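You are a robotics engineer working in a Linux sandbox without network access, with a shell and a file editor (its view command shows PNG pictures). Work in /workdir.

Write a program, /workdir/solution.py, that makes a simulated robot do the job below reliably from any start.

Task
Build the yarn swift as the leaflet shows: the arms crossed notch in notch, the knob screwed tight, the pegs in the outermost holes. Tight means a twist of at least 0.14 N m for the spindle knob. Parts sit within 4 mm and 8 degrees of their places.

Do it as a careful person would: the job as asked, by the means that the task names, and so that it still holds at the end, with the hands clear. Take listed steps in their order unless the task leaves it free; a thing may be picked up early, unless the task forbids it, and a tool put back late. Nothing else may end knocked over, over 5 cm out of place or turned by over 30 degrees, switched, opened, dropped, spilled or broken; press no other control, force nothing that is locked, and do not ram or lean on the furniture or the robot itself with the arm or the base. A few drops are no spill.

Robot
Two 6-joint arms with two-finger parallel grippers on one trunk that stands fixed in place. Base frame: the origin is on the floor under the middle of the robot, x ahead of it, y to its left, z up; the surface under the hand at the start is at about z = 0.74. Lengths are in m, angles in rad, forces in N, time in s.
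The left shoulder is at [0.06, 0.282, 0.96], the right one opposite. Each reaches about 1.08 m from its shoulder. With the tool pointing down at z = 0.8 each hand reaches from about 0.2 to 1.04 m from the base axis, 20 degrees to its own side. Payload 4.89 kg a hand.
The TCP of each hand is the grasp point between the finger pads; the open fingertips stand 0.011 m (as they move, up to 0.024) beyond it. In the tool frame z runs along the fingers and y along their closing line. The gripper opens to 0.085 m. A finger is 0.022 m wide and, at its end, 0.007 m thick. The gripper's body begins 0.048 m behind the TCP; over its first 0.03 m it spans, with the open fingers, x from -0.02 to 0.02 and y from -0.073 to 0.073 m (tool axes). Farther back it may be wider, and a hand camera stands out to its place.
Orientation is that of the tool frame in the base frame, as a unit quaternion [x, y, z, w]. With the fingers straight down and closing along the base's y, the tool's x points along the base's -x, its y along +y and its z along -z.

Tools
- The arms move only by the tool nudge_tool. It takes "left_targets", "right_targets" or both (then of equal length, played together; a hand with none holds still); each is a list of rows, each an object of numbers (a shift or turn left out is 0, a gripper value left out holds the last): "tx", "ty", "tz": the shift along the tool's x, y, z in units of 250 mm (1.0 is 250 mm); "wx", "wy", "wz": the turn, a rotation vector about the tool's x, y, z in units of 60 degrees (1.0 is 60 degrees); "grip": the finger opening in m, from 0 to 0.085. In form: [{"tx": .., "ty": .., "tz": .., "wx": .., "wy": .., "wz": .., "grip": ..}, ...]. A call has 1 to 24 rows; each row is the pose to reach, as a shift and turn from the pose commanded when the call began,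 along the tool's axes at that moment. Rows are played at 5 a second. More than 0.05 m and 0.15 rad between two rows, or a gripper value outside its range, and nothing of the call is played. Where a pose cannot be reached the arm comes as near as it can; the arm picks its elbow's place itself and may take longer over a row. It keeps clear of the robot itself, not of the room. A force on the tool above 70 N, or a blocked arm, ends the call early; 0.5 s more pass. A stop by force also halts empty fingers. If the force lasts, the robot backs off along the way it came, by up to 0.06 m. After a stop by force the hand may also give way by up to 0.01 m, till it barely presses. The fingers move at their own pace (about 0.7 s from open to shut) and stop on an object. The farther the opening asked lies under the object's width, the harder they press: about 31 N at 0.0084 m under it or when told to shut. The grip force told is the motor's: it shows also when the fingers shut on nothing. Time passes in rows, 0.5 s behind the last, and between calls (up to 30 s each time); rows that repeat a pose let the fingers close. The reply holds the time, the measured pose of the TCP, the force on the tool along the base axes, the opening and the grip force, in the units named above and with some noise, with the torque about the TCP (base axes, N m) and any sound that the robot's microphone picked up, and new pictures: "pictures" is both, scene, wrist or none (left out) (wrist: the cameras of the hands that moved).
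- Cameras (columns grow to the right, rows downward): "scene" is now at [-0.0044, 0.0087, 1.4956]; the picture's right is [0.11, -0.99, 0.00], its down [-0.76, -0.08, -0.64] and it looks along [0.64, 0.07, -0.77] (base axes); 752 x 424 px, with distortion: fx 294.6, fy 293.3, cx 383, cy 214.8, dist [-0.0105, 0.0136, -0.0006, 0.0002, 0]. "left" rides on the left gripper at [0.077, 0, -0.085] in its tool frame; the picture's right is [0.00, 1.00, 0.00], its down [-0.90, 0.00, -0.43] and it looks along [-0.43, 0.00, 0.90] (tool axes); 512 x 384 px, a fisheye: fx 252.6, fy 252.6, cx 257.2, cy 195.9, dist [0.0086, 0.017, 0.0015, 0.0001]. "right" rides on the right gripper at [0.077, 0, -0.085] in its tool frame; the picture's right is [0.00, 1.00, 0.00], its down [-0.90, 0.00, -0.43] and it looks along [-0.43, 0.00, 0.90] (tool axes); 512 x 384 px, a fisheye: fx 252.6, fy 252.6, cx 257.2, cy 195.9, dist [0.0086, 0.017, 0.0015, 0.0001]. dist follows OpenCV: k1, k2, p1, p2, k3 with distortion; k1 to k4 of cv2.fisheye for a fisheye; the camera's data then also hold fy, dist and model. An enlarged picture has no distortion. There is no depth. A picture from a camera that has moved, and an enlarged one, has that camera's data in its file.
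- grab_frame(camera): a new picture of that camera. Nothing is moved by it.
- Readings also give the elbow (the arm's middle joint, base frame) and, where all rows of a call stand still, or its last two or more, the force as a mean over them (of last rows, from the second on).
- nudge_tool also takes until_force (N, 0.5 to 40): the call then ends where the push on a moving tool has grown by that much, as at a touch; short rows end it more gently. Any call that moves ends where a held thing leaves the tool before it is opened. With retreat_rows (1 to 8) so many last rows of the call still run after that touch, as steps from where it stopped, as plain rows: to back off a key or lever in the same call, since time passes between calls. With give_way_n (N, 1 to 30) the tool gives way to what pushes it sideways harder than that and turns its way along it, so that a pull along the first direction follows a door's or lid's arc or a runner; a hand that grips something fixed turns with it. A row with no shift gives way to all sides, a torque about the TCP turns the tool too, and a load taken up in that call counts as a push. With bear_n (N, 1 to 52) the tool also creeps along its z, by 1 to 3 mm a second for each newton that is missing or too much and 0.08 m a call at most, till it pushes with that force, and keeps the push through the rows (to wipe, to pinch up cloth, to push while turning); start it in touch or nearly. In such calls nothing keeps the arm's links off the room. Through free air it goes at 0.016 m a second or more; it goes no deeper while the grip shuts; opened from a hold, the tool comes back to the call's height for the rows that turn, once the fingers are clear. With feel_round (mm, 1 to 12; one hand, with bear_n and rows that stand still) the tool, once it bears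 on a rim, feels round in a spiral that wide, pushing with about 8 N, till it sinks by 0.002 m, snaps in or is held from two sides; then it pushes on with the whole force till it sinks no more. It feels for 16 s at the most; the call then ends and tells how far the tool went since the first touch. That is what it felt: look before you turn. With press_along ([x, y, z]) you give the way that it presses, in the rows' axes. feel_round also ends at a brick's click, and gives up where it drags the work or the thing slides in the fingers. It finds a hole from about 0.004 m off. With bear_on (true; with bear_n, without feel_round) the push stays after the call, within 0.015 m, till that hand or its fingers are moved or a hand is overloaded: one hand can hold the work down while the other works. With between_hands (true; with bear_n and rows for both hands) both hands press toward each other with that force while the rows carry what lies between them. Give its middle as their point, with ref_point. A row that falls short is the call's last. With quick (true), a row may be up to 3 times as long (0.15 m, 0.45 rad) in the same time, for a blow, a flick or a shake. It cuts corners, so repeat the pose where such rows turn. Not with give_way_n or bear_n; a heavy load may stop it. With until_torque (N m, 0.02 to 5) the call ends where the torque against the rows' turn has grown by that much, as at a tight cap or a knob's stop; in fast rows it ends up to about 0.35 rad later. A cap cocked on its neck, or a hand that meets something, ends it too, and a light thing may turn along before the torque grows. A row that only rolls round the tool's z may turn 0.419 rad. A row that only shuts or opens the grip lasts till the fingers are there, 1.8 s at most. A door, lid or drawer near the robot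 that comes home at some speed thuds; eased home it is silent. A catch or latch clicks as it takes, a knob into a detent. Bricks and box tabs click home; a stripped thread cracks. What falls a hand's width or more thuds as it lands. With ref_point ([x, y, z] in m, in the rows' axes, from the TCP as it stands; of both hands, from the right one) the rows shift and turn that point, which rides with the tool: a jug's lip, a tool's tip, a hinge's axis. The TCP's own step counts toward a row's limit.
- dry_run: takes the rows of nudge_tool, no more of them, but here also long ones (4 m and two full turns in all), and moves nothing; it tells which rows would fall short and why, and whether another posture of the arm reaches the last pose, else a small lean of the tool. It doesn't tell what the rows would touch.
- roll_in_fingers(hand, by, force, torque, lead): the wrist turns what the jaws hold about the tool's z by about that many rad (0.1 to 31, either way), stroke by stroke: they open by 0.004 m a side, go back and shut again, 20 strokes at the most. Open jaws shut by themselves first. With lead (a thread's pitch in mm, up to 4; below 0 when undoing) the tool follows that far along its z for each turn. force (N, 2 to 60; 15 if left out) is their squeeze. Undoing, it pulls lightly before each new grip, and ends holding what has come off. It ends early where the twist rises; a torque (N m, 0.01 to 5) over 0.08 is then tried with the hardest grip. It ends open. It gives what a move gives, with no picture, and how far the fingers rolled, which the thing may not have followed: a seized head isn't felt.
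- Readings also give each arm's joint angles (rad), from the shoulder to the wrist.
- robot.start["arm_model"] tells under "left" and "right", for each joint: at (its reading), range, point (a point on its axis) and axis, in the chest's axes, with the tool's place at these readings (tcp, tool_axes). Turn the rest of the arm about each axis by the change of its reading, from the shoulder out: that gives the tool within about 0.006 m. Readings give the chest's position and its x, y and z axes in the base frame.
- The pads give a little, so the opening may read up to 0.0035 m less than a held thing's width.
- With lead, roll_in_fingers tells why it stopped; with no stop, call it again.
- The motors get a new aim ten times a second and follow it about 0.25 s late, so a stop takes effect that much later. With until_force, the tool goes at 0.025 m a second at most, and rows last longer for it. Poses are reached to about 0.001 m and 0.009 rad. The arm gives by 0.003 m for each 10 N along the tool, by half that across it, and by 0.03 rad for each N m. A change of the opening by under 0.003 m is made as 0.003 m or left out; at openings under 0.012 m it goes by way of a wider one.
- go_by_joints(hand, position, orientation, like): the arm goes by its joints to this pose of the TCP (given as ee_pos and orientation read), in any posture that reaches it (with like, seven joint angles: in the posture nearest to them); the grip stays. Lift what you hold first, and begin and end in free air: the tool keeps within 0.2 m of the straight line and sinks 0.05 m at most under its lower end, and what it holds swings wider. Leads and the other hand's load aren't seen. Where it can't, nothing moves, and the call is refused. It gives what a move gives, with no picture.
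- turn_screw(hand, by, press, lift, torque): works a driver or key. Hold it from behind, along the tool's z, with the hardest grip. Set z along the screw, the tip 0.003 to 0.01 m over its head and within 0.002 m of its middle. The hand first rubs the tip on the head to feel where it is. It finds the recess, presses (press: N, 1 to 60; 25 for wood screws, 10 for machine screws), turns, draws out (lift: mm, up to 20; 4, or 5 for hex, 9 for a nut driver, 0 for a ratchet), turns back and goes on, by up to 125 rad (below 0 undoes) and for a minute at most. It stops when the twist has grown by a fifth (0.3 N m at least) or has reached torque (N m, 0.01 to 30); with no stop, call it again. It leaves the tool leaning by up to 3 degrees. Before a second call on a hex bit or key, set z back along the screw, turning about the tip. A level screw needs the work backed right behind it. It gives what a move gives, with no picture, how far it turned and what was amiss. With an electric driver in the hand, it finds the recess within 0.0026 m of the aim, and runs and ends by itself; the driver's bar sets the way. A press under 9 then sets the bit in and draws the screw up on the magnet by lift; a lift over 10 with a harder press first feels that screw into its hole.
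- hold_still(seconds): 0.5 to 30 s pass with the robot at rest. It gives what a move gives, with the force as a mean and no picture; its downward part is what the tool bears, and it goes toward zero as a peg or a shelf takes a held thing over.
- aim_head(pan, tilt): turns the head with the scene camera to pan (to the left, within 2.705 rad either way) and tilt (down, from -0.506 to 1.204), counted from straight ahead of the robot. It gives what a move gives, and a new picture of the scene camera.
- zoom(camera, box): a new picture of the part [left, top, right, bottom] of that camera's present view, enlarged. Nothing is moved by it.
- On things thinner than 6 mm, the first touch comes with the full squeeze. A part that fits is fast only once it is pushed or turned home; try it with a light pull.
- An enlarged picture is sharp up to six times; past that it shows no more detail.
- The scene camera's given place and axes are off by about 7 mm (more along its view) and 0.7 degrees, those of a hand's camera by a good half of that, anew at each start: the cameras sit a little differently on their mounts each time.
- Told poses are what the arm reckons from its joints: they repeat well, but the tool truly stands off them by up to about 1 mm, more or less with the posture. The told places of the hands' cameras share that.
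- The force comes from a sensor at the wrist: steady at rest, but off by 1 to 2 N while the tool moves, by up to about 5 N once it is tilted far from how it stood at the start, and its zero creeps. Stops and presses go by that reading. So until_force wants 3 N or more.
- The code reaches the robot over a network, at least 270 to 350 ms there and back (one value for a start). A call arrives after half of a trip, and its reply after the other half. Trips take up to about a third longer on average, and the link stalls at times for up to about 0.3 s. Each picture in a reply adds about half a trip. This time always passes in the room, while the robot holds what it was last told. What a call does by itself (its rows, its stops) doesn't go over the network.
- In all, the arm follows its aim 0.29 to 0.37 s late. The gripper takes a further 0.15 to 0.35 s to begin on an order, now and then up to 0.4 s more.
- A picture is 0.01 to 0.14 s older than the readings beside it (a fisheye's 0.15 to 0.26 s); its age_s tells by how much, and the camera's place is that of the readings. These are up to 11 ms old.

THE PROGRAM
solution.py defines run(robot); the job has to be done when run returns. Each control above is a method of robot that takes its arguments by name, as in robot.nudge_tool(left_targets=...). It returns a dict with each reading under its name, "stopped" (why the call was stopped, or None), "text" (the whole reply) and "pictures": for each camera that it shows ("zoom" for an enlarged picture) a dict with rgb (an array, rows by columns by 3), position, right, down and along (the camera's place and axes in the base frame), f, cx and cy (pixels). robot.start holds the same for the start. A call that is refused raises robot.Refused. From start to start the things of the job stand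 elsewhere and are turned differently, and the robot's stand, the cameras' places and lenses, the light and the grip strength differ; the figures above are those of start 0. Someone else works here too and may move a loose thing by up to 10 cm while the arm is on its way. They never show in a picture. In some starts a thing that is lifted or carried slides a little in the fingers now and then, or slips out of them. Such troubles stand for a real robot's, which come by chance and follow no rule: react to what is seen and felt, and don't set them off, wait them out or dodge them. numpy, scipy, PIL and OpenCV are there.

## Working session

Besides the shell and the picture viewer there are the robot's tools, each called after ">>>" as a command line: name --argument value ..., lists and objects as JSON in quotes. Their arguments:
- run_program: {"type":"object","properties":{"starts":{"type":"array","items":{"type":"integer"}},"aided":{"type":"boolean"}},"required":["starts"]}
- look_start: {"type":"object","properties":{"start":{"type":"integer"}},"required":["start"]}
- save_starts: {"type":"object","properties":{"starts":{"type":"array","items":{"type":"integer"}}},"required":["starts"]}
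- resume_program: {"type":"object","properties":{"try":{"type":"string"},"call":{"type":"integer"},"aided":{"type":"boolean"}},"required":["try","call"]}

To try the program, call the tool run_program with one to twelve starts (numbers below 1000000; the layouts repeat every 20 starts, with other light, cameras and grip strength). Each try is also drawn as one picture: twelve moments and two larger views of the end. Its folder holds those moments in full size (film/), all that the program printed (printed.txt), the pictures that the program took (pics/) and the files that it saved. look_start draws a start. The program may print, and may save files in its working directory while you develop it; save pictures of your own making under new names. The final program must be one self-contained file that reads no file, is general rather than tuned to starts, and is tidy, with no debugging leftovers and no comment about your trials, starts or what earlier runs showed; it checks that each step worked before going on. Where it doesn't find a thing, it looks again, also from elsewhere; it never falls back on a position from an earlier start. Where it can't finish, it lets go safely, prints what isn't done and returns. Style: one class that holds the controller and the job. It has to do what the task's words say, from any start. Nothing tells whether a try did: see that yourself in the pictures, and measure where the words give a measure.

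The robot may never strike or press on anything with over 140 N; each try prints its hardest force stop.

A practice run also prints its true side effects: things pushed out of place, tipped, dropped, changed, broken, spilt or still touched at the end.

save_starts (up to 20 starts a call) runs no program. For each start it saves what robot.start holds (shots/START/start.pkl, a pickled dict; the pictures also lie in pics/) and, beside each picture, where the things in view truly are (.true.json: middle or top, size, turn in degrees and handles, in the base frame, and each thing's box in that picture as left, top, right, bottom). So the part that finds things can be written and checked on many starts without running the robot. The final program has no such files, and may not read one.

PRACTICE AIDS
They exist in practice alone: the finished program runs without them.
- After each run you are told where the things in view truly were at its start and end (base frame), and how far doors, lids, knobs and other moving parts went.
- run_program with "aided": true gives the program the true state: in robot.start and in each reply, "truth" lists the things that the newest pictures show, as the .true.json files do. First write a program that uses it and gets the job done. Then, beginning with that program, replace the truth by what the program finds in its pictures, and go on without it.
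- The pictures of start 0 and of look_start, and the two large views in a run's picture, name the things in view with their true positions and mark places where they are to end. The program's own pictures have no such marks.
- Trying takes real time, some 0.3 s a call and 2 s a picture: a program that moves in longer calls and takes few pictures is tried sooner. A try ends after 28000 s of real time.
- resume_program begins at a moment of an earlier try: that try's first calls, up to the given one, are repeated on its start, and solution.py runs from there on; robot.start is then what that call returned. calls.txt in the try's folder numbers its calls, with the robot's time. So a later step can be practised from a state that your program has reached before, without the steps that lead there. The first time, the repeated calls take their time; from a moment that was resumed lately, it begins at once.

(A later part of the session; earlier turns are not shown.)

```bash
cd /workdir; sed -n 1,420p ctl.py
```

```text
from vis import *
#BEGIN
SIDES = {"left": 1, "right": -1}
OTHER = {"left": "right", "right": "left"}
TOOL_DOWN = np.diag([-1.0, 1.0, -1.0])
CAMERA_MOUNT = frame((0.077, 0, -0.085), Rotation.from_matrix(
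    [[0, -0.9027, -0.4302], [1, 0, 0], [0, -0.4302, 0.9027]]).as_matrix())
WIDE_OPEN, SPARE = 0.085, 0.012
WORK_MIDDLE, MEETING_POINT = np.array([0.65, 0.0, 0.74]), np.array([0.6, 0.0, 1.07])
FOOT_HEIGHT, SPINDLE_HEIGHT, TRAY_FLOOR, SLEEPER_TOP, TENON = 0.022, 0.114, 0.005, 0.013, 0.016
KNOB_HOME, THREAD_LEAD, TWIST_AIM, TWIST_LEAST = 0.1015, 1.25, 0.2, 0.16
PATCH = 0.14

# hold: the fingertips' height over the part's bottom; level: that bottom's height over the bench once it is put on;
# slack: how far short of that it may be let go; falls: the angles at which it can come to rest when it has toppled.
Part = namedtuple("Part", "count width height hold level slack falls")
PARTS = {
    "column": Part(1, 0.040, 0.045, 0.022, 0.022, 0.01, [0.4, 1.2, np.pi / 2]),
    "ring": Part(1, 0.048, 0.008, 0.0015, 0.067, 0.01, np.arange(0.3, 1.6, 0.25)),
    "lower arm": Part(1, 0.026, 0.018, 0.002, 0.075, 0.0025, []),
    "upper arm": Part(1, 0.026, 0.018, 0.002, 0.075, 0.0025, []),
    "collar": Part(1, 0.028, 0.008, 0.0015, 0.093, 0.01, np.arange(0.3, 1.6, 0.25)),
    "knob": Part(1, 0.036, 0.024, 0.004, 0.109, 0.0025, np.arange(0.3, 3.1, 0.25)),
    "peg": Part(4, 0.012, 0.088, 0.060, 0.077, 0.0, [0.5, 1.35, 1.63, 1.9]),
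    "roller": Part(4, 0.032, 0.054, 0.036, 0.099, 0.01, [0.4, 1.2, np.pi / 2]),
}
# Where a lying part is pinched so that the other hand finds room on it: (height along its axis, width there).
WAISTS = {"column": [(0.008, 0.040)], "ring": [(0.004, 0.048)], "collar": [(0.004, 0.028)], "knob": [(0.011, 0.036)],
          "peg": [(0.038, 0.012), (0.005, 0.008)], "roller": [(0.018, 0.021)]}
ALIKE_AT_BOTH_ENDS = ("column", "ring", "collar", "roller")
ARMS = ("lower arm", "upper arm")

Loose = namedtuple("Loose", "kind pose support")
Grasp = namedtuple("Grasp", "part tool width cost")
Held = namedtuple("Held", "hand kind grip origin")


def pointing_down(yaw=0.0, tilt=0.0, roll=0.0):
    """The tool pointing down; at yaw 0 its camera is on the robot's side, and a tilt points it outward."""
    return turn(yaw * UP) @ turn([roll, -tilt, 0]) @ TOOL_DOWN


def swing(start, goal):
    """The least turn that brings one direction into another."""
    return Rotation.align_vectors([goal], [start])[0].as_matrix()


def heading(pose):
    return np.arctan2(pose[1, 0], pose[0, 0])


def wrapped(angle, period=2 * np.pi):
    return (angle + period / 2) % period - period / 2


def step_between(start, goal):
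    """The shift and turn, along the start's own axes, that lead to the goal."""
    change = np.linalg.inv(start) @ goal
    return np.r_[change[:3, 3], Rotation.from_matrix(change[:3, :3]).as_rotvec()]


def raised(pose, height):
    return frame(height * UP) @ pose


def apart(first, second):
    """The distance between points along the bench."""
    return np.linalg.norm((first - second)[..., :2], axis=-1)


def shoulder(hand):
    return np.array([0.06, SIDES[hand] * 0.42, 0.96])


def bearing(hand, point):
    """The direction of the plane in which the arm lies when its wrist is over the point."""
    way = point - shoulder(hand)
    return np.arctan2(way[1], way[0]) + SIDES[hand] * np.arcsin(0.134 / max(np.hypot(*way[:2]), 0.134))


def spin(hand, tool):
    """How far the wrist's last joint is turned from its middle."""
    _, _, z, w = Rotation.from_matrix(pointing_down(bearing(hand, tool[:3, 3])).T @ tool[:3, :3]).as_quat()
    return wrapped(2 * np.arctan2(z, w))


def reachable(hand, tool):
    """Whether upper arm and forearm span the way to the wrist, and the last joint turns far enough."""
    wrist = apply(tool, (0, 0, -0.242))
    normal, way = turn(bearing(hand, wrist) * UP)[:, 1], wrist - shoulder(hand)
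    span = way - normal * (normal @ way) - 0.1 * unit(np.cross(tool[:3, 2], normal))
    return 0.2 < np.linalg.norm(span) < 0.805 and abs(spin(hand, tool)) < 3.0


def leaned(hand, tool):
    """The tool pose, pointed outward by as little as brings it within the arm's reach."""
    across = turn(bearing(hand, tool[:3, 3]) * UP)[:, 1]
    poses = (stepped(tool, np.r_[0, 0, 0, -angle * across]) for angle in np.arange(0, 0.45, 0.05))
    return next((pose for pose in poses if reachable(hand, pose)), tool)


def fingertip(opening):
    """How far the fingertips stand beyond the TCP."""
    return 0.0243 - 0.058 + np.sqrt(0.058 ** 2 - (opening / 2 - 0.0052) ** 2)


def gripper_boxes(opening):
    """The gripper as boxes (lowest corner, highest corner) in the tool frame."""
    gap, tip = opening / 2, fingertip(opening)
    finger = np.array([[(-0.011, gap, tip - 0.040), (0.011, gap + 0.0075, tip)],
                       [(-0.008, gap, tip - 0.040), (0.008, gap + 0.015, tip - 0.006)],
                       [(-0.020, gap, tip - 0.066), (0.020, gap + 0.031, tip - 0.038)],
                       [(-0.020, 0, -0.090), (0.020, 0.075, tip - 0.065)]])
    return np.vstack([finger, np.sort(finger * [1, -1, 1], axis=1)])


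def hand_boxes(opening):
    """The gripper's boxes and one for the wrist with its camera."""
    return np.vstack([gripper_boxes(opening), [[(-0.062, -0.04, -0.2), (0.105, 0.04, -0.074)]]])


def corners_of(box):
    return np.stack(np.meshgrid(*np.transpose(box)), -1).reshape(-1, 3)


def filled(box, spacing=0.004):
    axes = [np.linspace(low, high, 2 + int((high - low) / spacing)) for low, high in np.transpose(box)]
    return np.stack(np.meshgrid(*axes), -1).reshape(-1, 3)


def lowest(tool, opening):
    """The height of the hand's lowest corner."""
    return apply(tool, np.vstack([corners_of(box) for box in hand_boxes(opening)]))[:, 2].min()


def room(grasp, points):
    """The least distance between the hand, opened for the grasp, and these points."""
    boxes, local = hand_boxes(grasp.width + SPARE), apply(np.linalg.inv(grasp.tool), points)[:, None]
    gaps = np.maximum(np.maximum(boxes[:, 0] - local, local - boxes[:, 1]), 0)
    return np.linalg.norm(gaps, axis=2).min(initial=0.012)


@lru_cache(None)
def surface(kind):
    """Points all over the part, in its own frame."""
    if kind in ARMS:
        return filled([(-ARM_HALF_LENGTH, -ARM_HALF_WIDTH, 0), (ARM_HALF_LENGTH, ARM_HALF_WIDTH, ARM_HEIGHT)], 0.006)
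    corners = np.array(SECTIONS[kind]) * MM
    profile = np.vstack([corners, *(line((r0, 0, z0), (r1, 0, z1), 0.005)[0][:, ::2]
                                    for (r0, z0), (r1, z1) in zip(corners, corners[1:]))])
    return np.vstack([circle(radius, height * UP, 0.004)[0] for radius, height in profile])


def body(kind, pose):
    """The points of the part where the hand works on it: of an arm, only those of its middle."""
    points = surface(kind)
    return apply(pose, points[np.abs(points[:, 0]) < 0.045] if kind in ARMS else points)


def middle_of(kind, pose):
    return apply(pose, PARTS[kind].height / 2 * UP)


def flipped(kind, pose):
    """The pose turned upside down in its place; either arm, turned so, is the other arm."""
    return pose @ frame(PARTS[kind].height * UP, turn([np.pi, 0, 0]))


def resting(kind, rotation, spot):
    """The pose in which the part, turned like this, rests on the spot."""
    pose = frame(rotation=rotation)
    return frame(spot - np.r_[middle_of(kind, pose)[:2], body(kind, pose)[:, 2].min()], rotation)


def toppled_poses(kind, spot):
    """Poses in which a fallen part may rest on the spot, close enough together for a fit to begin from."""
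    step = 0.1 if kind == "peg" else 0.2
    return [resting(kind, turn(yaw * UP) @ turn([fall, 0, 0]), spot)
            for fall in PARTS[kind].falls for yaw in np.arange(0, 2 * np.pi, step / np.sin(fall))]


def grasp_pose(kind, pose, yaw, tilt=0.0):
    """The tool on a standing turned part, in line with its axis or tilted away from it."""
    part, rotation = PARTS[kind], swing(UP, pose[:3, 2]) @ pointing_down(yaw, tilt)
    return frame(apply(pose, (part.hold + 0.014) * UP) + rotation[:, 2] * (0.014 - fingertip(part.width)), rotation)


def pinches(pose, point, up, camera_side, width, depth, cost=0.0):
    """Grasps that come down against up, centred or a little aside, and bring the fingertips depth beyond the point."""
    rotation = np.c_[camera_side, np.cross(camera_side, up), -up]
    tool = frame(point + (fingertip(width) - depth) * up, rotation)
    return [Grasp(pose, tool @ frame((0, aside, 0)), width, cost + 1.1 * abs(aside)) for aside in (0, -0.004, 0.004)]


def arm_grasps(kind, pose):
    part = PARTS[kind]
    flat = abs(pose[2, 2]) > 0.7
    face, width, height = (pose[:3, 2], part.width, part.height) if flat else (pose[:3, 1], part.height, part.width)
    up, full = face * np.sign(face[2]), part.height - part.hold
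    for along, offset, depth in product((pose[:3, 0], -pose[:3, 0]), (0.035, 0.07), (full, 0.011, 0.007)):
        point = middle_of(kind, pose) + height / 2 * up - offset * along
        yield from pinches(pose, point, up, along, width, depth, 1.3 * (full - depth) + offset / 9)


def lying_grasps(kind, pose):
    axis = pose[:3, 2]
    side = unit(np.cross(axis, UP))
    up = np.cross(side, axis)
    for rank, (height, width) in enumerate(WAISTS[kind]):
        yield from pinches(pose, apply(pose, height * UP), up, -axis, width, 0.006, 0.005 * rank)
    if kind in ALIKE_AT_BOTH_ENDS:
        yield from pinches(pose, middle_of(kind, pose), up, side, PARTS[kind].height, 0.008, 0.005)


def grasps(kind, pose, tilt):
    """The ways to take the part from above as it stands or lies; a cost counts like that much less room."""
    if kind in ARMS:
        return arm_grasps(kind, pose)
    ends = [pose, flipped(kind, pose)]
    if abs(pose[2, 2]) < 0.7:
        return [grasp for end in ends[:1 + (kind in ALIKE_AT_BOTH_ENDS)] for grasp in lying_grasps(kind, end)]
    upright = max(ends, key=lambda end: end[2, 2])
    return [Grasp(upright if kind in ALIKE_AT_BOTH_ENDS else pose, grasp_pose(kind, upright, yaw, tilt),
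                  PARTS[kind].width, 0.0) for yaw in np.radians(np.arange(-180, 180, 5))]


def just_above(kind, grasp):
    """The grasp's tool pose, raised till the open fingers clear the part."""
    return raised(grasp.tool, body(kind, grasp.part)[:, 2].max() + 0.004 - lowest(grasp.tool, grasp.width))


def mask_out(shot, points, margin=1.5 * MM):
    """Marks the hull of these points as not to be used in the picture."""
    hull = cv2.convexHull(np.clip(project(shot, points), -3000, 3000).round().astype(np.int32))
    cv2.fillPoly(shot.free, [hull], 0)
    cv2.polylines(shot.free, [hull], True, 0, 1 + int(2 * margin * shot.focal[0] / 0.11))


def share_in_view(shot, points):
    return sample(shot.free, project(shot, points)[None], cv2.INTER_NEAREST).mean()


def tint(shot, kind, pose):
    """The part's colour in the picture, in a form that changes little with the light."""
    red, green, blue = np.log(np.median(sample(shot.rgb, project(shot, body(kind, pose))[None])[0], axis=0) + 5)
    return np.array([red - green, green - blue, green / 4])


def make_shot(picture, camera):
    rgb = picture["rgb"]
    centre = np.array([picture["cx"], picture["cy"]])
    bend = np.array(picture["dist"]) if picture.get("model") == "fisheye" else None
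    free = np.zeros(rgb.shape[:2], np.uint8)
    free[3:-3, 3:-3] = 1
    if bend is not None:
        rows, columns = np.indices(free.shape)
        free[np.hypot(columns - centre[0], rows - centre[1]) > 1.1 * picture["f"]] = 0
    focal = np.array([picture["f"], picture.get("fy", picture["f"])])
    return Shot(rgb, *edge_maps(rgb), free, camera, focal, centre, bend)


def picture_axes(picture):
    return Rotation.from_matrix(np.array([picture[key] for key in ("right", "down", "along")]).T).as_matrix()


def unless_beaten(expected, rivals):
    """The expected sighting, unless one of the rivals fits the picture much better."""
    if expected.support > 0.75:
        return expected
    rival = best_of(rivals)
    note("  rival", expected, rival)
    return rival if rival.support > expected.support + 0.2 else expected


def close_up(shot, kind, pose, radius):
    """A loose part near this pose in an enlarged picture; a level turned part may also have come to rest askew."""
    if kind in ARMS:
        return search(shot, kind, pose, radius, leeway(0.005, 0.003, 0.04, 0.03))[0]
    askew = leeway(0.005, 0.005, 0.1, 0.05)
    rivals = (search(shot, kind, raised(pose, rise), radius + 0.004, askew)[0] for rise in (-0.007, 0, 0.007, 0.014))
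    if pose[2, 2] < 0.9999:
        return best_of(rivals)
    return unless_beaten(search(shot, kind, pose, radius, leeway(0.005, 0.003))[0], rivals)


def in_line(pose, others):
    """Whether an arm in this pose would lie where one in the other poses does."""
    return any(apart(pose[:3, 3], other[:3, 3]) < 0.025 and abs(wrapped(heading(pose) - heading(other), np.pi)) < 0.08
               for other in others)


class SwiftBuilder:
    def __init__(self, robot):
        self.robot = robot
        self.troubles = (RuntimeError, robot.Refused)
        self.reading = dict(robot.start)
        self.offset = {hand: np.zeros(3) for hand in SIDES}
        self.aim = {hand: self.tool(hand) for hand in SIDES}
        self.mount = {hand: CAMERA_MOUNT for hand in SIDES}
        self.hand = "right"
        self.held = None
        self.foot = WORK_MIDDLE
        self.cross = -np.pi / 2
        self.loose = []
        self.placed = []
        self.tints = {}
        self.phantoms = []
        self.berths = []
        self.fixtures = np.zeros((0, 3))

    def wanted(self, kind):
        """How many parts of this kind are still to be put on."""
        return PARTS[kind].count - sum(kind == done for done, _ in self.placed)

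    def obstacles(self, loose):
        """The kinds and poses of the parts that are put on, and of these loose ones."""
        return [(kind, self.seat(kind, end)) for kind, end in self.placed] + [thing[:2] for thing in loose]

    # ---- moving

    def call(self, control, **arguments):
        reply = getattr(self.robot, control)(**arguments)
        self.reading.update(reply)
        return reply

    def tool(self, hand):
        rotation = Rotation.from_quat(self.reading[hand + "_orientation"]).as_matrix()
        return frame(self.reading[hand + "_ee_pos"] + self.offset[hand], rotation)

    def opening(self, hand):
        return self.reading[hand + "_gripper_width"]

    def play(self, hand, steps, grip=None, **options):
        """Plays rows (shifts and turns along the tool's axes); True if they ended at the touch that was asked for."""
        rows = [dict(zip(("tx", "ty", "tz", "wx", "wy", "wz"), np.r_[step[:3] / 0.25, step[3:] * 3 / np.pi].tolist()))
                for step in steps]
        if grip is not None:
            rows = [dict(row, grip=float(grip)) for row in rows]
        stopped = self.call("nudge_tool", **{hand + "_targets": rows}, **options)["stopped"]
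        aim, tool = self.aim[hand] @ frame(steps[-1][:3], turn(steps[-1][3:])), self.tool(hand)
        touched = stopped is not None and "as much as was asked" in stopped
        if touched:
            way = unit(aim[:3, 3] - self.aim[hand][:3, 3])
            aim[:3, 3] += way * (way @ (tool[:3, 3] - aim[:3, 3]))
        lag = step_between(aim, tool)
        if stopped and not touched or np.linalg.norm(lag[:3]) > 0.005 or np.linalg.norm(lag[3:]) > 0.02:
            note("resync", lag * 1e3, tool[:3, 3] * 1e3)
            aim = tool
        self.aim[hand] = aim
        if self.held and (self.opening(self.held.hand) < 0.003 or "left the tool" in (stopped or "")):
            kind, spot, self.held = self.held.kind, self.tool(self.held.hand)[:2, 3], None
            self.loose.append(Loose(kind, frame((*spot, self.foot[2])), 0.0))
            raise RuntimeError("the %s has left the fingers" % kind)
        if stopped and not touched:
            raise RuntimeError(stopped)
        return touched

    def move(self, hand, goal, grip=None):
        step = step_between(self.aim[hand], goal)
        count = int(np.ceil(1.5 * max(np.linalg.norm(step[:3]) / 0.045, np.linalg.norm(step[3:]) / 0.14, 0.1)))
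        if count > 23:
            self.move(hand, frame(apply(self.aim[hand], step[:3] / 2), self.aim[hand][:3, :3] @ turn(step[3:] / 2)), grip)
            self.move(hand, goal, grip)
            return
        share = np.append(np.arange(1, count + 1) / count, 1)
        self.play(hand, (share ** 2 * (3 - 2 * share))[:, None] * step, grip)
        if np.linalg.norm(self.tool(hand)[:3, 3] - goal[:3, 3]) > 0.01:
            raise RuntimeError("the %s arm fell short of a pose" % hand)
        self.aim[hand][:3, 3] += 0.5 * (self.tool(hand)[:3, 3] - self.aim[hand][:3, 3])

    def overhead(self, tool, held=None):
        """The tool pose, raised if need be so that the hand and what it holds clear everything on the bench."""
        skyline = SPINDLE_HEIGHT if self.wanted("peg") == 4 else PARTS["peg"].level + PARTS["peg"].height
        bottom = lowest(tool, 0.01)
        if held:
            bottom = min(bottom, apply(tool @ held.grip, surface(held.kind))[:, 2].min())
        return raised(tool, max(self.foot[2] + skyline + 0.012 - bottom, 0))

    def load(self, hand):
        return self.held if self.held and self.held.hand == hand else None

    def rise(self, hand):
        over = self.overhead(self.aim[hand], self.load(hand))
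        if over[2, 3] > self.aim[hand][2, 3] + 2 * MM:
            self.move(hand, leaned(hand, over))

    def travel(self, hand, goal, grip=None):
        """Goes up, across and down, and turns the wrist the way round that its last joint allows."""
        self.rise(hand)
        here, over = self.aim[hand][:3, 3].copy(), self.overhead(goal, self.load(hand))
        spins = [spin(hand, pose) for pose in (self.aim[hand], over)]
        if np.ptp(spins) > 2:
            self.move(hand, frame(here, pointing_down(bearing(hand, here) - np.mean(spins))))
        self.move(hand, leaned(hand, over), grip)
        if over[2, 3] > goal[2, 3]:
            self.move(hand, goal)

    def view_from(self, hand, goal):
        """Goes with open fingers to this pose, or as near to it as the arm reaches."""
        inward = unit((shoulder(hand) - goal[:3, 3]) * [1, 1, 0])
        poses = [frame(way * inward) @ goal for way in np.arange(0, 0.3, 0.01)]
        self.travel(hand, next((pose for pose in poses if reachable(hand, self.overhead(pose))), goal), WIDE_OPEN)

    def lower(self, hand, depth, slow_first=0.0, slow_last=0.005, force=5.0, sway=0.0):
        """Lowers the hand by depth or to a touch; True if it touched. It goes slowly over the first and the last
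        stretch, and with a sway it circles on the way, so that a part finds into its hole."""
        slow_first, slow_last = min(slow_first, depth / 2), min(slow_last, depth / 2)
        between = np.linspace(slow_first, depth - slow_last, max(5, int(depth / 0.04) + 2))[1:]
        marks = np.unique(np.r_[np.arange(MM, slow_first, MM), between, depth - np.arange(0, slow_last, MM)].round(5))
        rows = np.arange(len(marks))
        radii = sway * np.interp(rows, [1, 3, rows[-1] - 3, rows[-1]], [0, 1, 0.7, 0])
        shifts = np.c_[radii * np.cos(rows), radii * np.sin(rows), -marks] @ self.aim[hand][:3, :3]
        return self.play(hand, np.c_[shifts, 0 * shifts], until_force=force)

    def jiggle(self, hand, radius):
        """Bears lightly on the held part and circles, so that it drops in where it has caught on an edge."""
        angles = np.linspace(0, 18, 24)
        radii = radius * np.interp(angles, [0, 6, 16, 18], [0.4, 1, 1, 0])
        self.play(hand, np.c_[radii * np.cos(angles), radii * np.sin(angles), np.zeros((24, 4))], bear_n=4.0)
        self.aim[hand] = self.tool(hand)
```

```bash
cd /workdir; sed -n 420,790p ctl.py
```

```text
        self.aim[hand] = self.tool(hand)

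    def set_grip(self, hand, opening):
        self.play(hand, np.zeros((2, 6)), min(opening, WIDE_OPEN))

    def park(self, hand):
        goal = frame(self.foot + [-0.05, SIDES[hand] * 0.4, 0.28], pointing_down())
        if np.linalg.norm(step_between(self.aim[hand], goal)) > 0.03:
            self.travel(hand, goal)

    def take_over(self, hand):
        """Makes this the working hand, with the other one out of its way."""
        self.hand = hand
        self.park(OTHER[hand])
        return hand

    def hand_for(self, point):
        """The hand on the point's side of the foot; in the middle the working hand will do."""
        side = point[1] - self.foot[1]
        return self.take_over(self.hand if abs(side) < 0.1 else "left" if side > 0 else "right")

    # ---- looking

    def look(self, hand, at=None, margin=0.01):
        """A picture from a hand's camera: the whole view, or enlarged around the points at."""
        if at is None:
            picture = self.call("grab_frame", camera=hand)["pictures"][hand]
        else:
            lens = self.robot.start["pictures"][hand]
            camera = self.tool(hand) @ self.mount[hand]
            pixels = project(Shot(*[None] * 4, camera, lens["f"], [lens["cx"], lens["cy"]], lens["dist"]), at)
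            border = margin * lens["f"] / np.linalg.norm(at - camera[:3, 3], axis=1).min()
            middle, half = (pixels.min(0) + pixels.max(0)) / 2, max(np.ptp(pixels, axis=0).max() / 2 + border, 45)
            box = np.clip(np.r_[middle - half, middle + half], 0, lens["rgb"].shape[1::-1] * 2)
            picture = self.call("zoom", camera=hand, box=[int(side) for side in box])["pictures"]["zoom"]
        tool = frame(self.tool(hand)[:3, 3], picture_axes(picture) @ CAMERA_MOUNT[:3, :3].T)
        shot = make_shot(picture, tool @ self.mount[hand])
        for box in gripper_boxes(self.opening(hand)):
            mask_out(shot, apply(tool, corners_of(box)))
        return shot

    def spot_foot(self, picture):
        shot = make_shot(picture, frame(picture["position"], picture_axes(picture)))
        seen = search(shot, "foot", frame(WORK_MIDDLE), 0.35, leeway(0.3, 0.002), 4)[0]
        note("spot", seen)
        if seen.support > 0.45:
            self.foot = seen.pose[:3, 3]
        return seen.support > 0.45

    def find_foot(self):
        """Finds the foot roughly with the head's camera, if need be with the hands aside and the head turned."""
        if self.spot_foot(self.call("grab_frame", camera="scene")["pictures"]["scene"]):
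            return
        for hand in SIDES:
            self.travel(hand, frame((0.5, SIDES[hand] * 0.55, 1.1), pointing_down()))
        for pan, tilt in ((0, 0.9), (0.3, 0.8), (-0.3, 0.8), (0, 1.1)):
            if self.spot_foot(self.call("aim_head", pan=pan, tilt=tilt)["pictures"]["scene"]):
                return
        raise RuntimeError("the foot is not to be seen")

    def calibrate(self, hand):
        """Finds how the hand's camera sits on its mount from several views of the foot; gives the foot's place."""
        views = [(0, 0, 0, 0), (0, -0.4, 0, 0.015), (0, 0.45, 0, -0.015), (1.4, 0, 0, 0.03),
                 (0, 0, 0.35, 0), (0, 0, -0.35, 0), (-1.4, 0, 0, -0.03)]
        marks = np.array([FOOT_HEIGHT * UP, SPINDLE_HEIGHT * UP])
        spread, shots, foot, mount = leeway(0.02, 0.02, 0.02), [], self.foot, self.mount[hand]
        self.take_over(hand)
        azimuth = np.arctan2(*(foot - shoulder(hand))[1::-1])
        for yaw, tilt, roll, aside in views:
            rotations = [pointing_down(azimuth + yaw, share * tilt, share * roll) for share in (1, 0.7, 0.4, 0)]
            poses = [frame(foot + marks[1] - rotation @ [0.015, aside, 0.055], rotation) for rotation in rotations]
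            self.view_from(hand, next((pose for pose in poses if reachable(hand, pose)), poses[-1]))
            shots.append(self.look(hand, apply(frame(foot), surface("foot")), 0.012 if shots else 0.03))
            if len(shots) == 1:
                first = best_of(search(shots[0], "foot", frame(foot + rise * UP), 0.06, spread)[0]
                                for rise in np.linspace(-0.014, 0.014, 5))
                if first.support < 0.45:
                    raise RuntimeError("the foot is not where it was seen")
                foot = first.pose[:3, 3]
        tools = [shot.camera @ np.linalg.inv(mount) for shot in shots]

        def misses(values, seen):
            errors = [apply(tool @ stepped(CAMERA_MOUNT, values[:6]), points) - values[6:] - marks
                      for tool, points in zip(tools, seen)]
            return np.r_[np.ravel(errors) / (0.3 * MM), values[:6] / np.repeat([0.005, 0.008], 3)]

        for radius, rises in ((0.015, (-0.006, 0, 0.006)), (0.003, (0,))):
            sighted = []
            for tool, shot in zip(tools, shots):
                shot = shot._replace(camera=tool @ mount)
                found = best_of(search(shot, "foot", frame(foot + rise * UP), radius, spread, 2)[0] for rise in rises)
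                sighted.append(apply(np.linalg.inv(shot.camera) @ found.pose, marks))
            solved = least_squares(misses, np.r_[np.zeros(6), foot], loss="soft_l1", x_scale=MM, args=(sighted,))
            mount, foot = stepped(CAMERA_MOUNT, solved.x[:6]), solved.x[6:]
        worst = np.abs(solved.fun[:-6]).reshape(len(views), -1).max(1) * 0.3 * MM
        note("mount", solved.x * 1e3, worst * 1e3)
        if np.sum(worst > MM) > 1:
            raise RuntimeError("the views of the foot don't agree")
        self.mount[hand] = mount
        return foot

    def get_bearings(self):
        """Finds the foot, calibrates both hand cameras on it and makes both arms reckon alike."""
        self.find_foot()
        self.foot = self.calibrate("right")
        foot = self.calibrate("left")
        if np.linalg.norm(self.foot - foot) > 0.004:
            self.foot = foot
        self.offset["left"] = self.offset["left"] + self.foot - foot
        self.aim["left"][:3, 3] += self.foot - foot

    def look_down_on(self, point):
        hand = self.hand_for(point)
        self.view_from(hand, frame((point[0] + 0.017, point[1], self.foot[2] + 0.255), pointing_down()))
        return hand

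    def measure_arm(self, hand, bar, rough):
        """The arm that lies about here, from enlarged pictures: all of it from above and from the side, and then its
        middle, to tell which face has the notch."""
        kind, shots = "lower arm", []
        middle, rotation = middle_of(kind, rough), pointing_down(wrapped(heading(bar) + np.pi / 2, np.pi))
        for aside in (-0.1, 0.05):
            self.view_from(hand, frame(middle + rotation @ [aside, 0, -0.14], rotation))
            shots.append(self.look(hand, apply(rough, surface(kind))))
        whole = best_of(fit_arm(shots, start) for start in (bar, frame(middle, turn(heading(rough) * UP))))
        shot = self.look(hand, body(kind, whole.pose), 0.003)
        pose, support = best_of(close_up(shot, kind, face, 0.002) for face in (whole.pose, flipped(kind, whole.pose)))
        note("faces", [round(close_up(shot, kind, face, 0.002).support, 2) for face in (whole.pose, flipped(kind, whole.pose))])
        note("arm", whole, Sighting(pose, support), middle_of(kind, pose) * 1e3, "tilt", np.degrees(np.arccos(pose[2, 2])).round())
        return Sighting(pose, (whole.support + support) / 2)

    def find_arms(self, hand, centre):
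        """The loose arms in view. The two are alike: the one that lies on top, or has its notch more upward,
        serves as the lower arm."""
        shot, kinds, tried = self.look(hand), [kind for kind in ARMS if self.wanted(kind)], []
        seen = [Sighting(pose if kind == "lower arm" else flipped(kind, pose), support)
                for kind, pose, support in self.loose if kind in ARMS and support
                and both_ways(shot, kind, fit([shot], kind, pose, leeway(MM, MM), windows=(3, 2, 1.5)).pose) > 0.5]
        for bar in bars(shot, centre + 0.027 * UP) if len(seen) < len(kinds) else ():
            poses = [arm.pose for arm in seen]
            if len(seen) == len(kinds) or len(tried) == 4:
                break
            if in_line(bar, tried + poses) or apart(bar[:3, 3], self.foot) < 0.05:
                continue
            tried.append(bar)
            arm = fit_arm([shot], bar)
            note("  bar", arm)
            if arm.support > 0.38 and not in_line(arm.pose, poses):
                arm = self.measure_arm(hand, bar, arm.pose)
                if arm.support > 0.5 and not in_line(arm.pose, poses):
                    seen.append(arm)

        def precedence(arm):
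            return arm.pose[2, 2] + 50 * (middle_of("lower arm", arm.pose)[2] - centre[2] - SLEEPER_TOP - ARM_HEIGHT / 2)

        if len(seen) == 1 and abs(precedence(seen[0]) + 1) < 0.2:
            kinds = kinds[-1:]
        return [Loose(kind, pose if kind == "lower arm" else flipped(kind, pose), support)
                for kind, (pose, support) in zip(kinds, sorted(seen, key=precedence, reverse=True))]

    def known(self, kind, pose):
        """The loose turned part that was seen standing just here before, if there is one."""
        return next((thing for thing in self.loose if thing.kind == kind and thing.support
                     and thing.pose[2, 2] > 0.999 and apart(thing.pose[:3, 3], pose[:3, 3]) < 0.006), None)

    def confirm(self, hand, kind, pose):
        """The part that seems to stand here, as an enlarged picture shows it; a knob may stand on its head."""
        shot = self.look(hand, body(kind, pose))
        found = search(shot, kind, pose, 0.004, leeway(0.004, 0.004))[0]
        if kind == "knob":
            found = best_of([found, close_up(shot, kind, flipped(kind, pose), 0.004)])
        if found.support > 0.7:
            self.tints[kind] = tint(shot, kind, found.pose)
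        note("  checked", kind, found)
        return Loose(kind, *found)

    def find_standing(self, hand, shot, centre):
        """The loose turned parts that stand upright."""
        hints = [Loose(kind, *hint) for kind in PARTS if self.wanted(kind) and kind in SECTIONS
                 for hint in search(shot, kind, frame(centre + TRAY_FLOOR * UP), PATCH, leeway(1, 0.004),
                                    self.wanted(kind) + 4)]
        hints += [Loose(kind, *fit([shot], kind, pose, leeway(MM, MM))) for kind, pose, _ in self.loose
                  if kind in SECTIONS and self.known(kind, pose)]
        hints = [hint for hint in hints if hint.support > 0.42 and apart(hint.pose[:3, 3], self.foot) > 0.085]
        seen = []
        for kind, pose, _ in sorted(hints, key=lambda hint: (not self.known(*hint[:2]), -hint.support)):
            if share_in_view(shot, body(kind, pose)) > 0.4:
                thing = self.known(kind, pose) or self.confirm(hand, kind, pose)
                if thing.support - self.doubt(kind, thing.pose) > 0.55:
                    seen.append(thing)
                    mask_out(shot, body(kind, pose))
        return seen

    def doubt(self, kind, pose):
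        """It grows with each time that the hand has come for such a part about here and found none."""
        return 0.1 * sum(kind == sought and apart(middle_of(kind, pose), spot) < 0.025 for sought, spot in self.phantoms)

    def credit(self, shot, kind, pose):
        """How far the picture bears out a toppled part: by its edges, and less if the colour isn't the part's own."""
        colour = tint(shot, kind, pose)
        strangeness = max(np.linalg.norm(colour - self.tints.get(kind, colour)) - 0.1, 0)
        return (both_ways(shot, kind, pose) - 0.7 * strangeness) * share_in_view(shot, body(kind, pose)) ** 0.5

    def look_closer(self, hand, kind, pose):
        """The toppled part that may lie about here, as an enlarged picture shows it."""
        shot = self.look(hand, body(kind, pose), 0.015)
        across = unit(np.cross(UP, pose[:3, 2]))
        starts = [stepped(pose, np.r_[0, 0, 0, pitch * across + yaw * UP])
                  for pitch in (0, -0.2, 0.2) for yaw in (0, -0.08, 0.08)]
        starts += [flipped(kind, start) for start in starts if kind == "knob"]
        starts = [frame(middle_of(kind, pose) - middle_of(kind, start)) @ start for start in starts]
        fitted = [close_up(shot, kind, start, 0.004).pose for start in starts]
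        return best_of(Loose(kind, found, self.credit(shot, kind, found) - self.doubt(kind, found)) for found in fitted)

    def find_toppled(self, hand, shot, centre, kind):
        """A loose part of this kind that has fallen over, as a list of one or none."""
        hints = [Sighting(pose, self.credit(shot, kind, pose)) for prior in toppled_poses(kind, centre + TRAY_FLOOR * UP)
                 for pose, _ in search(shot, kind, prior, PATCH, leeway(1, 0.004, 0.06, 0.1), 5)]
        checked = []
        for pose, support in sorted(hints, key=lambda hint: -hint.support):
            if support < 0.35 or len(checked) == 4 or any(thing.support > 0.7 for thing in checked):
                break
            if all(apart(middle_of(kind, pose), middle_of(kind, thing.pose)) > 0.012 for thing in checked):
                checked.append(self.look_closer(hand, kind, pose))
                note("  toppled", kind, Sighting(pose, support), Sighting(*checked[-1][1:]), middle_of(kind, checked[-1].pose) * 1e3)
        return [best_of(checked)] if any(thing.support > 0.55 for thing in checked) else []

    def survey(self, point, kinds, toppled=False):
        """Looks over the bench around point for loose parts, above all for these kinds; gives those it sees."""
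        centre = np.r_[point[:2], self.foot[2]]
        hand = self.look_down_on(centre)
        shot = self.look(hand, centre + corners_of([(-PATCH, -PATCH, 0), (PATCH, PATCH, 0)]), 0.015)
        seen = self.find_standing(hand, shot._replace(free=shot.free.copy()), centre)
        if set(kinds) & set(ARMS):
            seen += self.find_arms(hand, centre)
        for kind, pose in self.obstacles(seen):
            mask_out(shot, apply(pose, surface(kind)), 0)
        for kind in kinds if toppled else ():
            if all(thing.kind != kind for thing in seen):
                seen += self.find_toppled(hand, shot, centre, kind)
        unseen = [thing for thing in self.loose
                  if all(apart(thing.pose[:3, 3], other.pose[:3, 3]) > 0.015 for other in seen)]
        likely = seen + sorted(unseen, key=lambda thing: -apart(thing.pose[:3, 3], centre))
        self.loose = [thing for kind in PARTS for thing in [one for one in likely if one.kind == kind][:self.wanted(kind)]]
        return seen

    def patches(self):
        """Places from which the bench around the foot is seen piece by piece, those beside it first."""
        rows = ((-0.06, (0.34, -0.34)), (-0.18, (0,)), (-0.06, (-0.2, -0.5, 0.2, 0.5)),
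                (-0.2, (0.48, 0.25, -0.25, -0.48)), (0.06, (-0.48, -0.25, 0, 0.25, 0.48)))
        return [self.foot + [x, y, 0] for x, ys in rows for y in ys]

    def missing(self):
        return [kind for kind in PARTS if sum(thing.kind == kind for thing in self.loose) < self.wanted(kind)]

    def take_stock(self):
        for point in self.patches():
            if self.missing():
                self.survey(point, self.missing() if abs(point[1] - self.foot[1]) < 0.3 else [])
        note("stock", self.missing(), *("\n  %s %s %.2f" % (t.kind, t.pose[:3, 3] * 1e3, t.support) for t in self.loose))
        self.berths = [thing.pose for thing in self.loose if thing.kind in ARMS]
        self.mark_trays()

    def mark_trays(self):
        """Notes the racks, each known by its pair of pegs, and the rims of the trays that they stand in."""
        for first, second in combinations([thing.pose[:3, 3] for thing in self.loose if thing.kind == "peg"], 2):
            if abs(apart(first, second) - 0.09) < 0.005:
                middle, along = (first + second) / 2, first - second
                rack = frame((*middle[:2], self.foot[2]), turn(np.arctan2(along[1], along[0]) * UP))
                boxes = [[(-0.08, -0.015, 0), (0.08, 0.015, 0.024)]]
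                for side in (-1, 1):
                    boxes += [np.sort([(side * 0.115, -0.15, 0), (side * 0.12, 0.15, 0.023)], 0),
                              np.sort([(-0.12, side * 0.145, 0), (0.12, side * 0.15, 0.023)], 0)]
                self.fixtures = np.vstack([self.fixtures, *(apply(rack, filled(box)) for box in boxes)])

    def locate(self, kind, side):
        """A loose part of this kind, seen just now, by choice from this side of the bench; it is sought where it was,
        and then all over the bench."""
        places = sorted((middle_of(kind, thing.pose) for thing in self.loose if thing.kind == kind),
                        key=lambda point: -side * point[1]) or [self.aim[self.hand][:3, 3].copy()]
        for point in places + sorted(self.patches(), key=lambda point: apart(point, places[0])):
            seen = [thing for thing in self.survey(point, [kind], toppled=True) if thing.kind == kind]
            if seen:
                return min(seen, key=lambda thing: apart(thing.pose[:3, 3], point))
        raise LookupError("no loose %s is to be seen" % kind)

    # ---- picking up and letting go

    def grasp_tilt(self, hand, kind, end):
        """The least tilt of the hand on the part with which the arm reaches the part's place."""
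        _, target, mouth = self.target(kind, end)
        over = frame(apply(target, mouth) + [0.015, 0, 0.02])
        for tilt in np.arange(0, 0.65, 0.1) if PARTS[kind].hold > 0.02 else [0.0]:
            tool = grasp_pose(kind, over, bearing(hand, over[:3, 3]), tilt)
            if reachable(hand, self.overhead(tool, Held(hand, kind, np.linalg.inv(tool) @ over, over))):
                break
        return tilt

    def best_grasp(self, hand, kind, pose, end, others, floor=0.0):
        """The grasp that the arm can take and that leaves the hand the most room among the points others."""
        tilt = self.grasp_tilt(hand, kind, end) if pose[2, 2] > 0.7 else 0.0

        def merit(grasp):
            possible = reachable(hand, raised(grasp.tool, 0.07)) and lowest(grasp.tool, grasp.width) > floor
            space, yaw = room(grasp, others), wrapped(heading(grasp.tool) + np.pi + 0.3 * (kind in ARMS))
            return possible, space > 0.5 * MM, space - grasp.cost - MM * abs(yaw)

        grasp = max(grasps(kind, pose, tilt), key=merit)
        note("grasp", kind, "yaw", np.degrees(wrapped(heading(grasp.tool) + np.pi)).round(), "tilt", tilt, np.array(grasp[2:]) * 1e3, [bool(v) for v in merit(grasp)[:2]], round(room(grasp, others) * 1e3, 1))
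        return grasp

    def take(self, hand, kind, grasp):
        """Lowers the open hand round the part and shuts it; gives how the part then sits in the hand."""
        self.move(hand, just_above(kind, grasp))
        if self.lower(hand, self.aim[hand][2, 3] - grasp.tool[2, 3]):
            note("touched", (self.tool(hand)[2, 3] - grasp.tool[2, 3]) * 1e3)
            if self.tool(hand)[2, 3] > grasp.tool[2, 3] + 0.006:
                fingertips = [box[1] * [0, 1, 1] for box in gripper_boxes(self.opening(hand))[::4]]
                self.fixtures = np.vstack([self.fixtures, apply(self.tool(hand), fingertips)])
                raise RuntimeError("the fingers met something beside the %s" % kind)
            self.move(hand, raised(self.aim[hand], MM))
        self.set_grip(hand, 0)
        note("gripped", self.opening(hand), self.reading[hand + "_ft_force"], step_between(grasp.tool, self.tool(hand)) * 1e3)
        if abs(self.opening(hand) + 0.0015 - grasp.width) > 0.0045:
            self.phantoms.append((kind, middle_of(kind, grasp.part)))
            self.set_grip(hand, max(grasp.width, self.opening(hand)) + SPARE)
            raise RuntimeError("the fingers did not shut on the %s" % kind)
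        grip = np.linalg.inv(self.tool(hand)) @ grasp.part
        return frame((0, -middle_of(kind, grip)[1], 0)) @ grip

    def shove(self, hand, kind, pose, others):
        """Drags a lying part away from what is too close beside it, with the shut fingertips on its top."""
        points, middle = body(kind, pose), middle_of(kind, pose)
        along = unit(pose[:3, 0 if kind in ARMS else 2] * [1, 1, 0])
        side = np.cross(UP, along)
        away = -side * np.sign(side @ (others[np.argmin(np.linalg.norm(others - middle, axis=1))] - middle))
        top = points[np.argmax(points[:, 2])]
        spot = middle if kind in ARMS else middle + along * (along @ (top - middle)) - 0.006 * away
        yaw = wrapped(np.arctan2(side[1], side[0]), np.pi)
        self.travel(hand, frame((*spot[:2], top[2] + fingertip(0) + 0.008), pointing_down(yaw)), 0)
        if self.lower(hand, 0.02, 0.01, 0.01):
            note("shove", away, self.tool(hand)[:3, 3] * 1e3, top * 1e3)
            way = self.aim[hand][:3, :3].T @ away
            self.play(hand, np.outer(np.arange(1, 17) * 0.0015, np.r_[way, 0, 0, 0]), bear_n=4.0)
            self.aim[hand] = self.tool(hand)

    def pick(self, thing, end):
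        kind, pose, _ = thing
        hand = self.hand_for(pose[:3, 3])
        loose = [other for other in self.loose if other is not thing]
        things = self.obstacles(other for other in loose if other.support) + [("foot", frame(self.foot))]
        others = np.vstack([self.fixtures, *(apply(place, surface(other)) for other, place in things)])
        others = others[apart(others, pose[:3, 3]) < 0.2]
        bottom = body(kind, pose)[:, 2].min()
        stacked = kind in ARMS and bottom > self.foot[2] + SLEEPER_TOP + 0.008
        grasp = self.best_grasp(hand, kind, pose, end, others, bottom + 0.005 * stacked)
        self.travel(hand, raised(just_above(kind, grasp), 0.026), grasp.width + SPARE)
        shot = self.look(hand, body(kind, pose))
        found, support = close_up(shot, kind, grasp.part, 0.008)
        note("pick", kind, Sighting(found, support), (found[:3, 3] - grasp.part[:3, 3]) * 1e3)
        if support < 0.45:
            self.phantoms.append((kind, middle_of(kind, pose)))
            self.loose = loose + [thing._replace(support=0.0)]
            raise RuntimeError("the %s is not where it was" % kind)
        sunk, toward_eye = self.foot[2] - body(kind, found)[:, 2].min(), shot.camera[:3, 3] - middle_of(kind, found)
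        found = frame(toward_eye * max(sunk, 0) / toward_eye[2]) @ found
        grasp = grasp._replace(part=found, tool=found @ np.linalg.inv(grasp.part) @ grasp.tool)
        try:
            self.held = Held(hand, kind, self.take(hand, kind, grasp), found)
        except RuntimeError:
            lying = kind in ARMS or abs(pose[2, 2]) < 0.7
```

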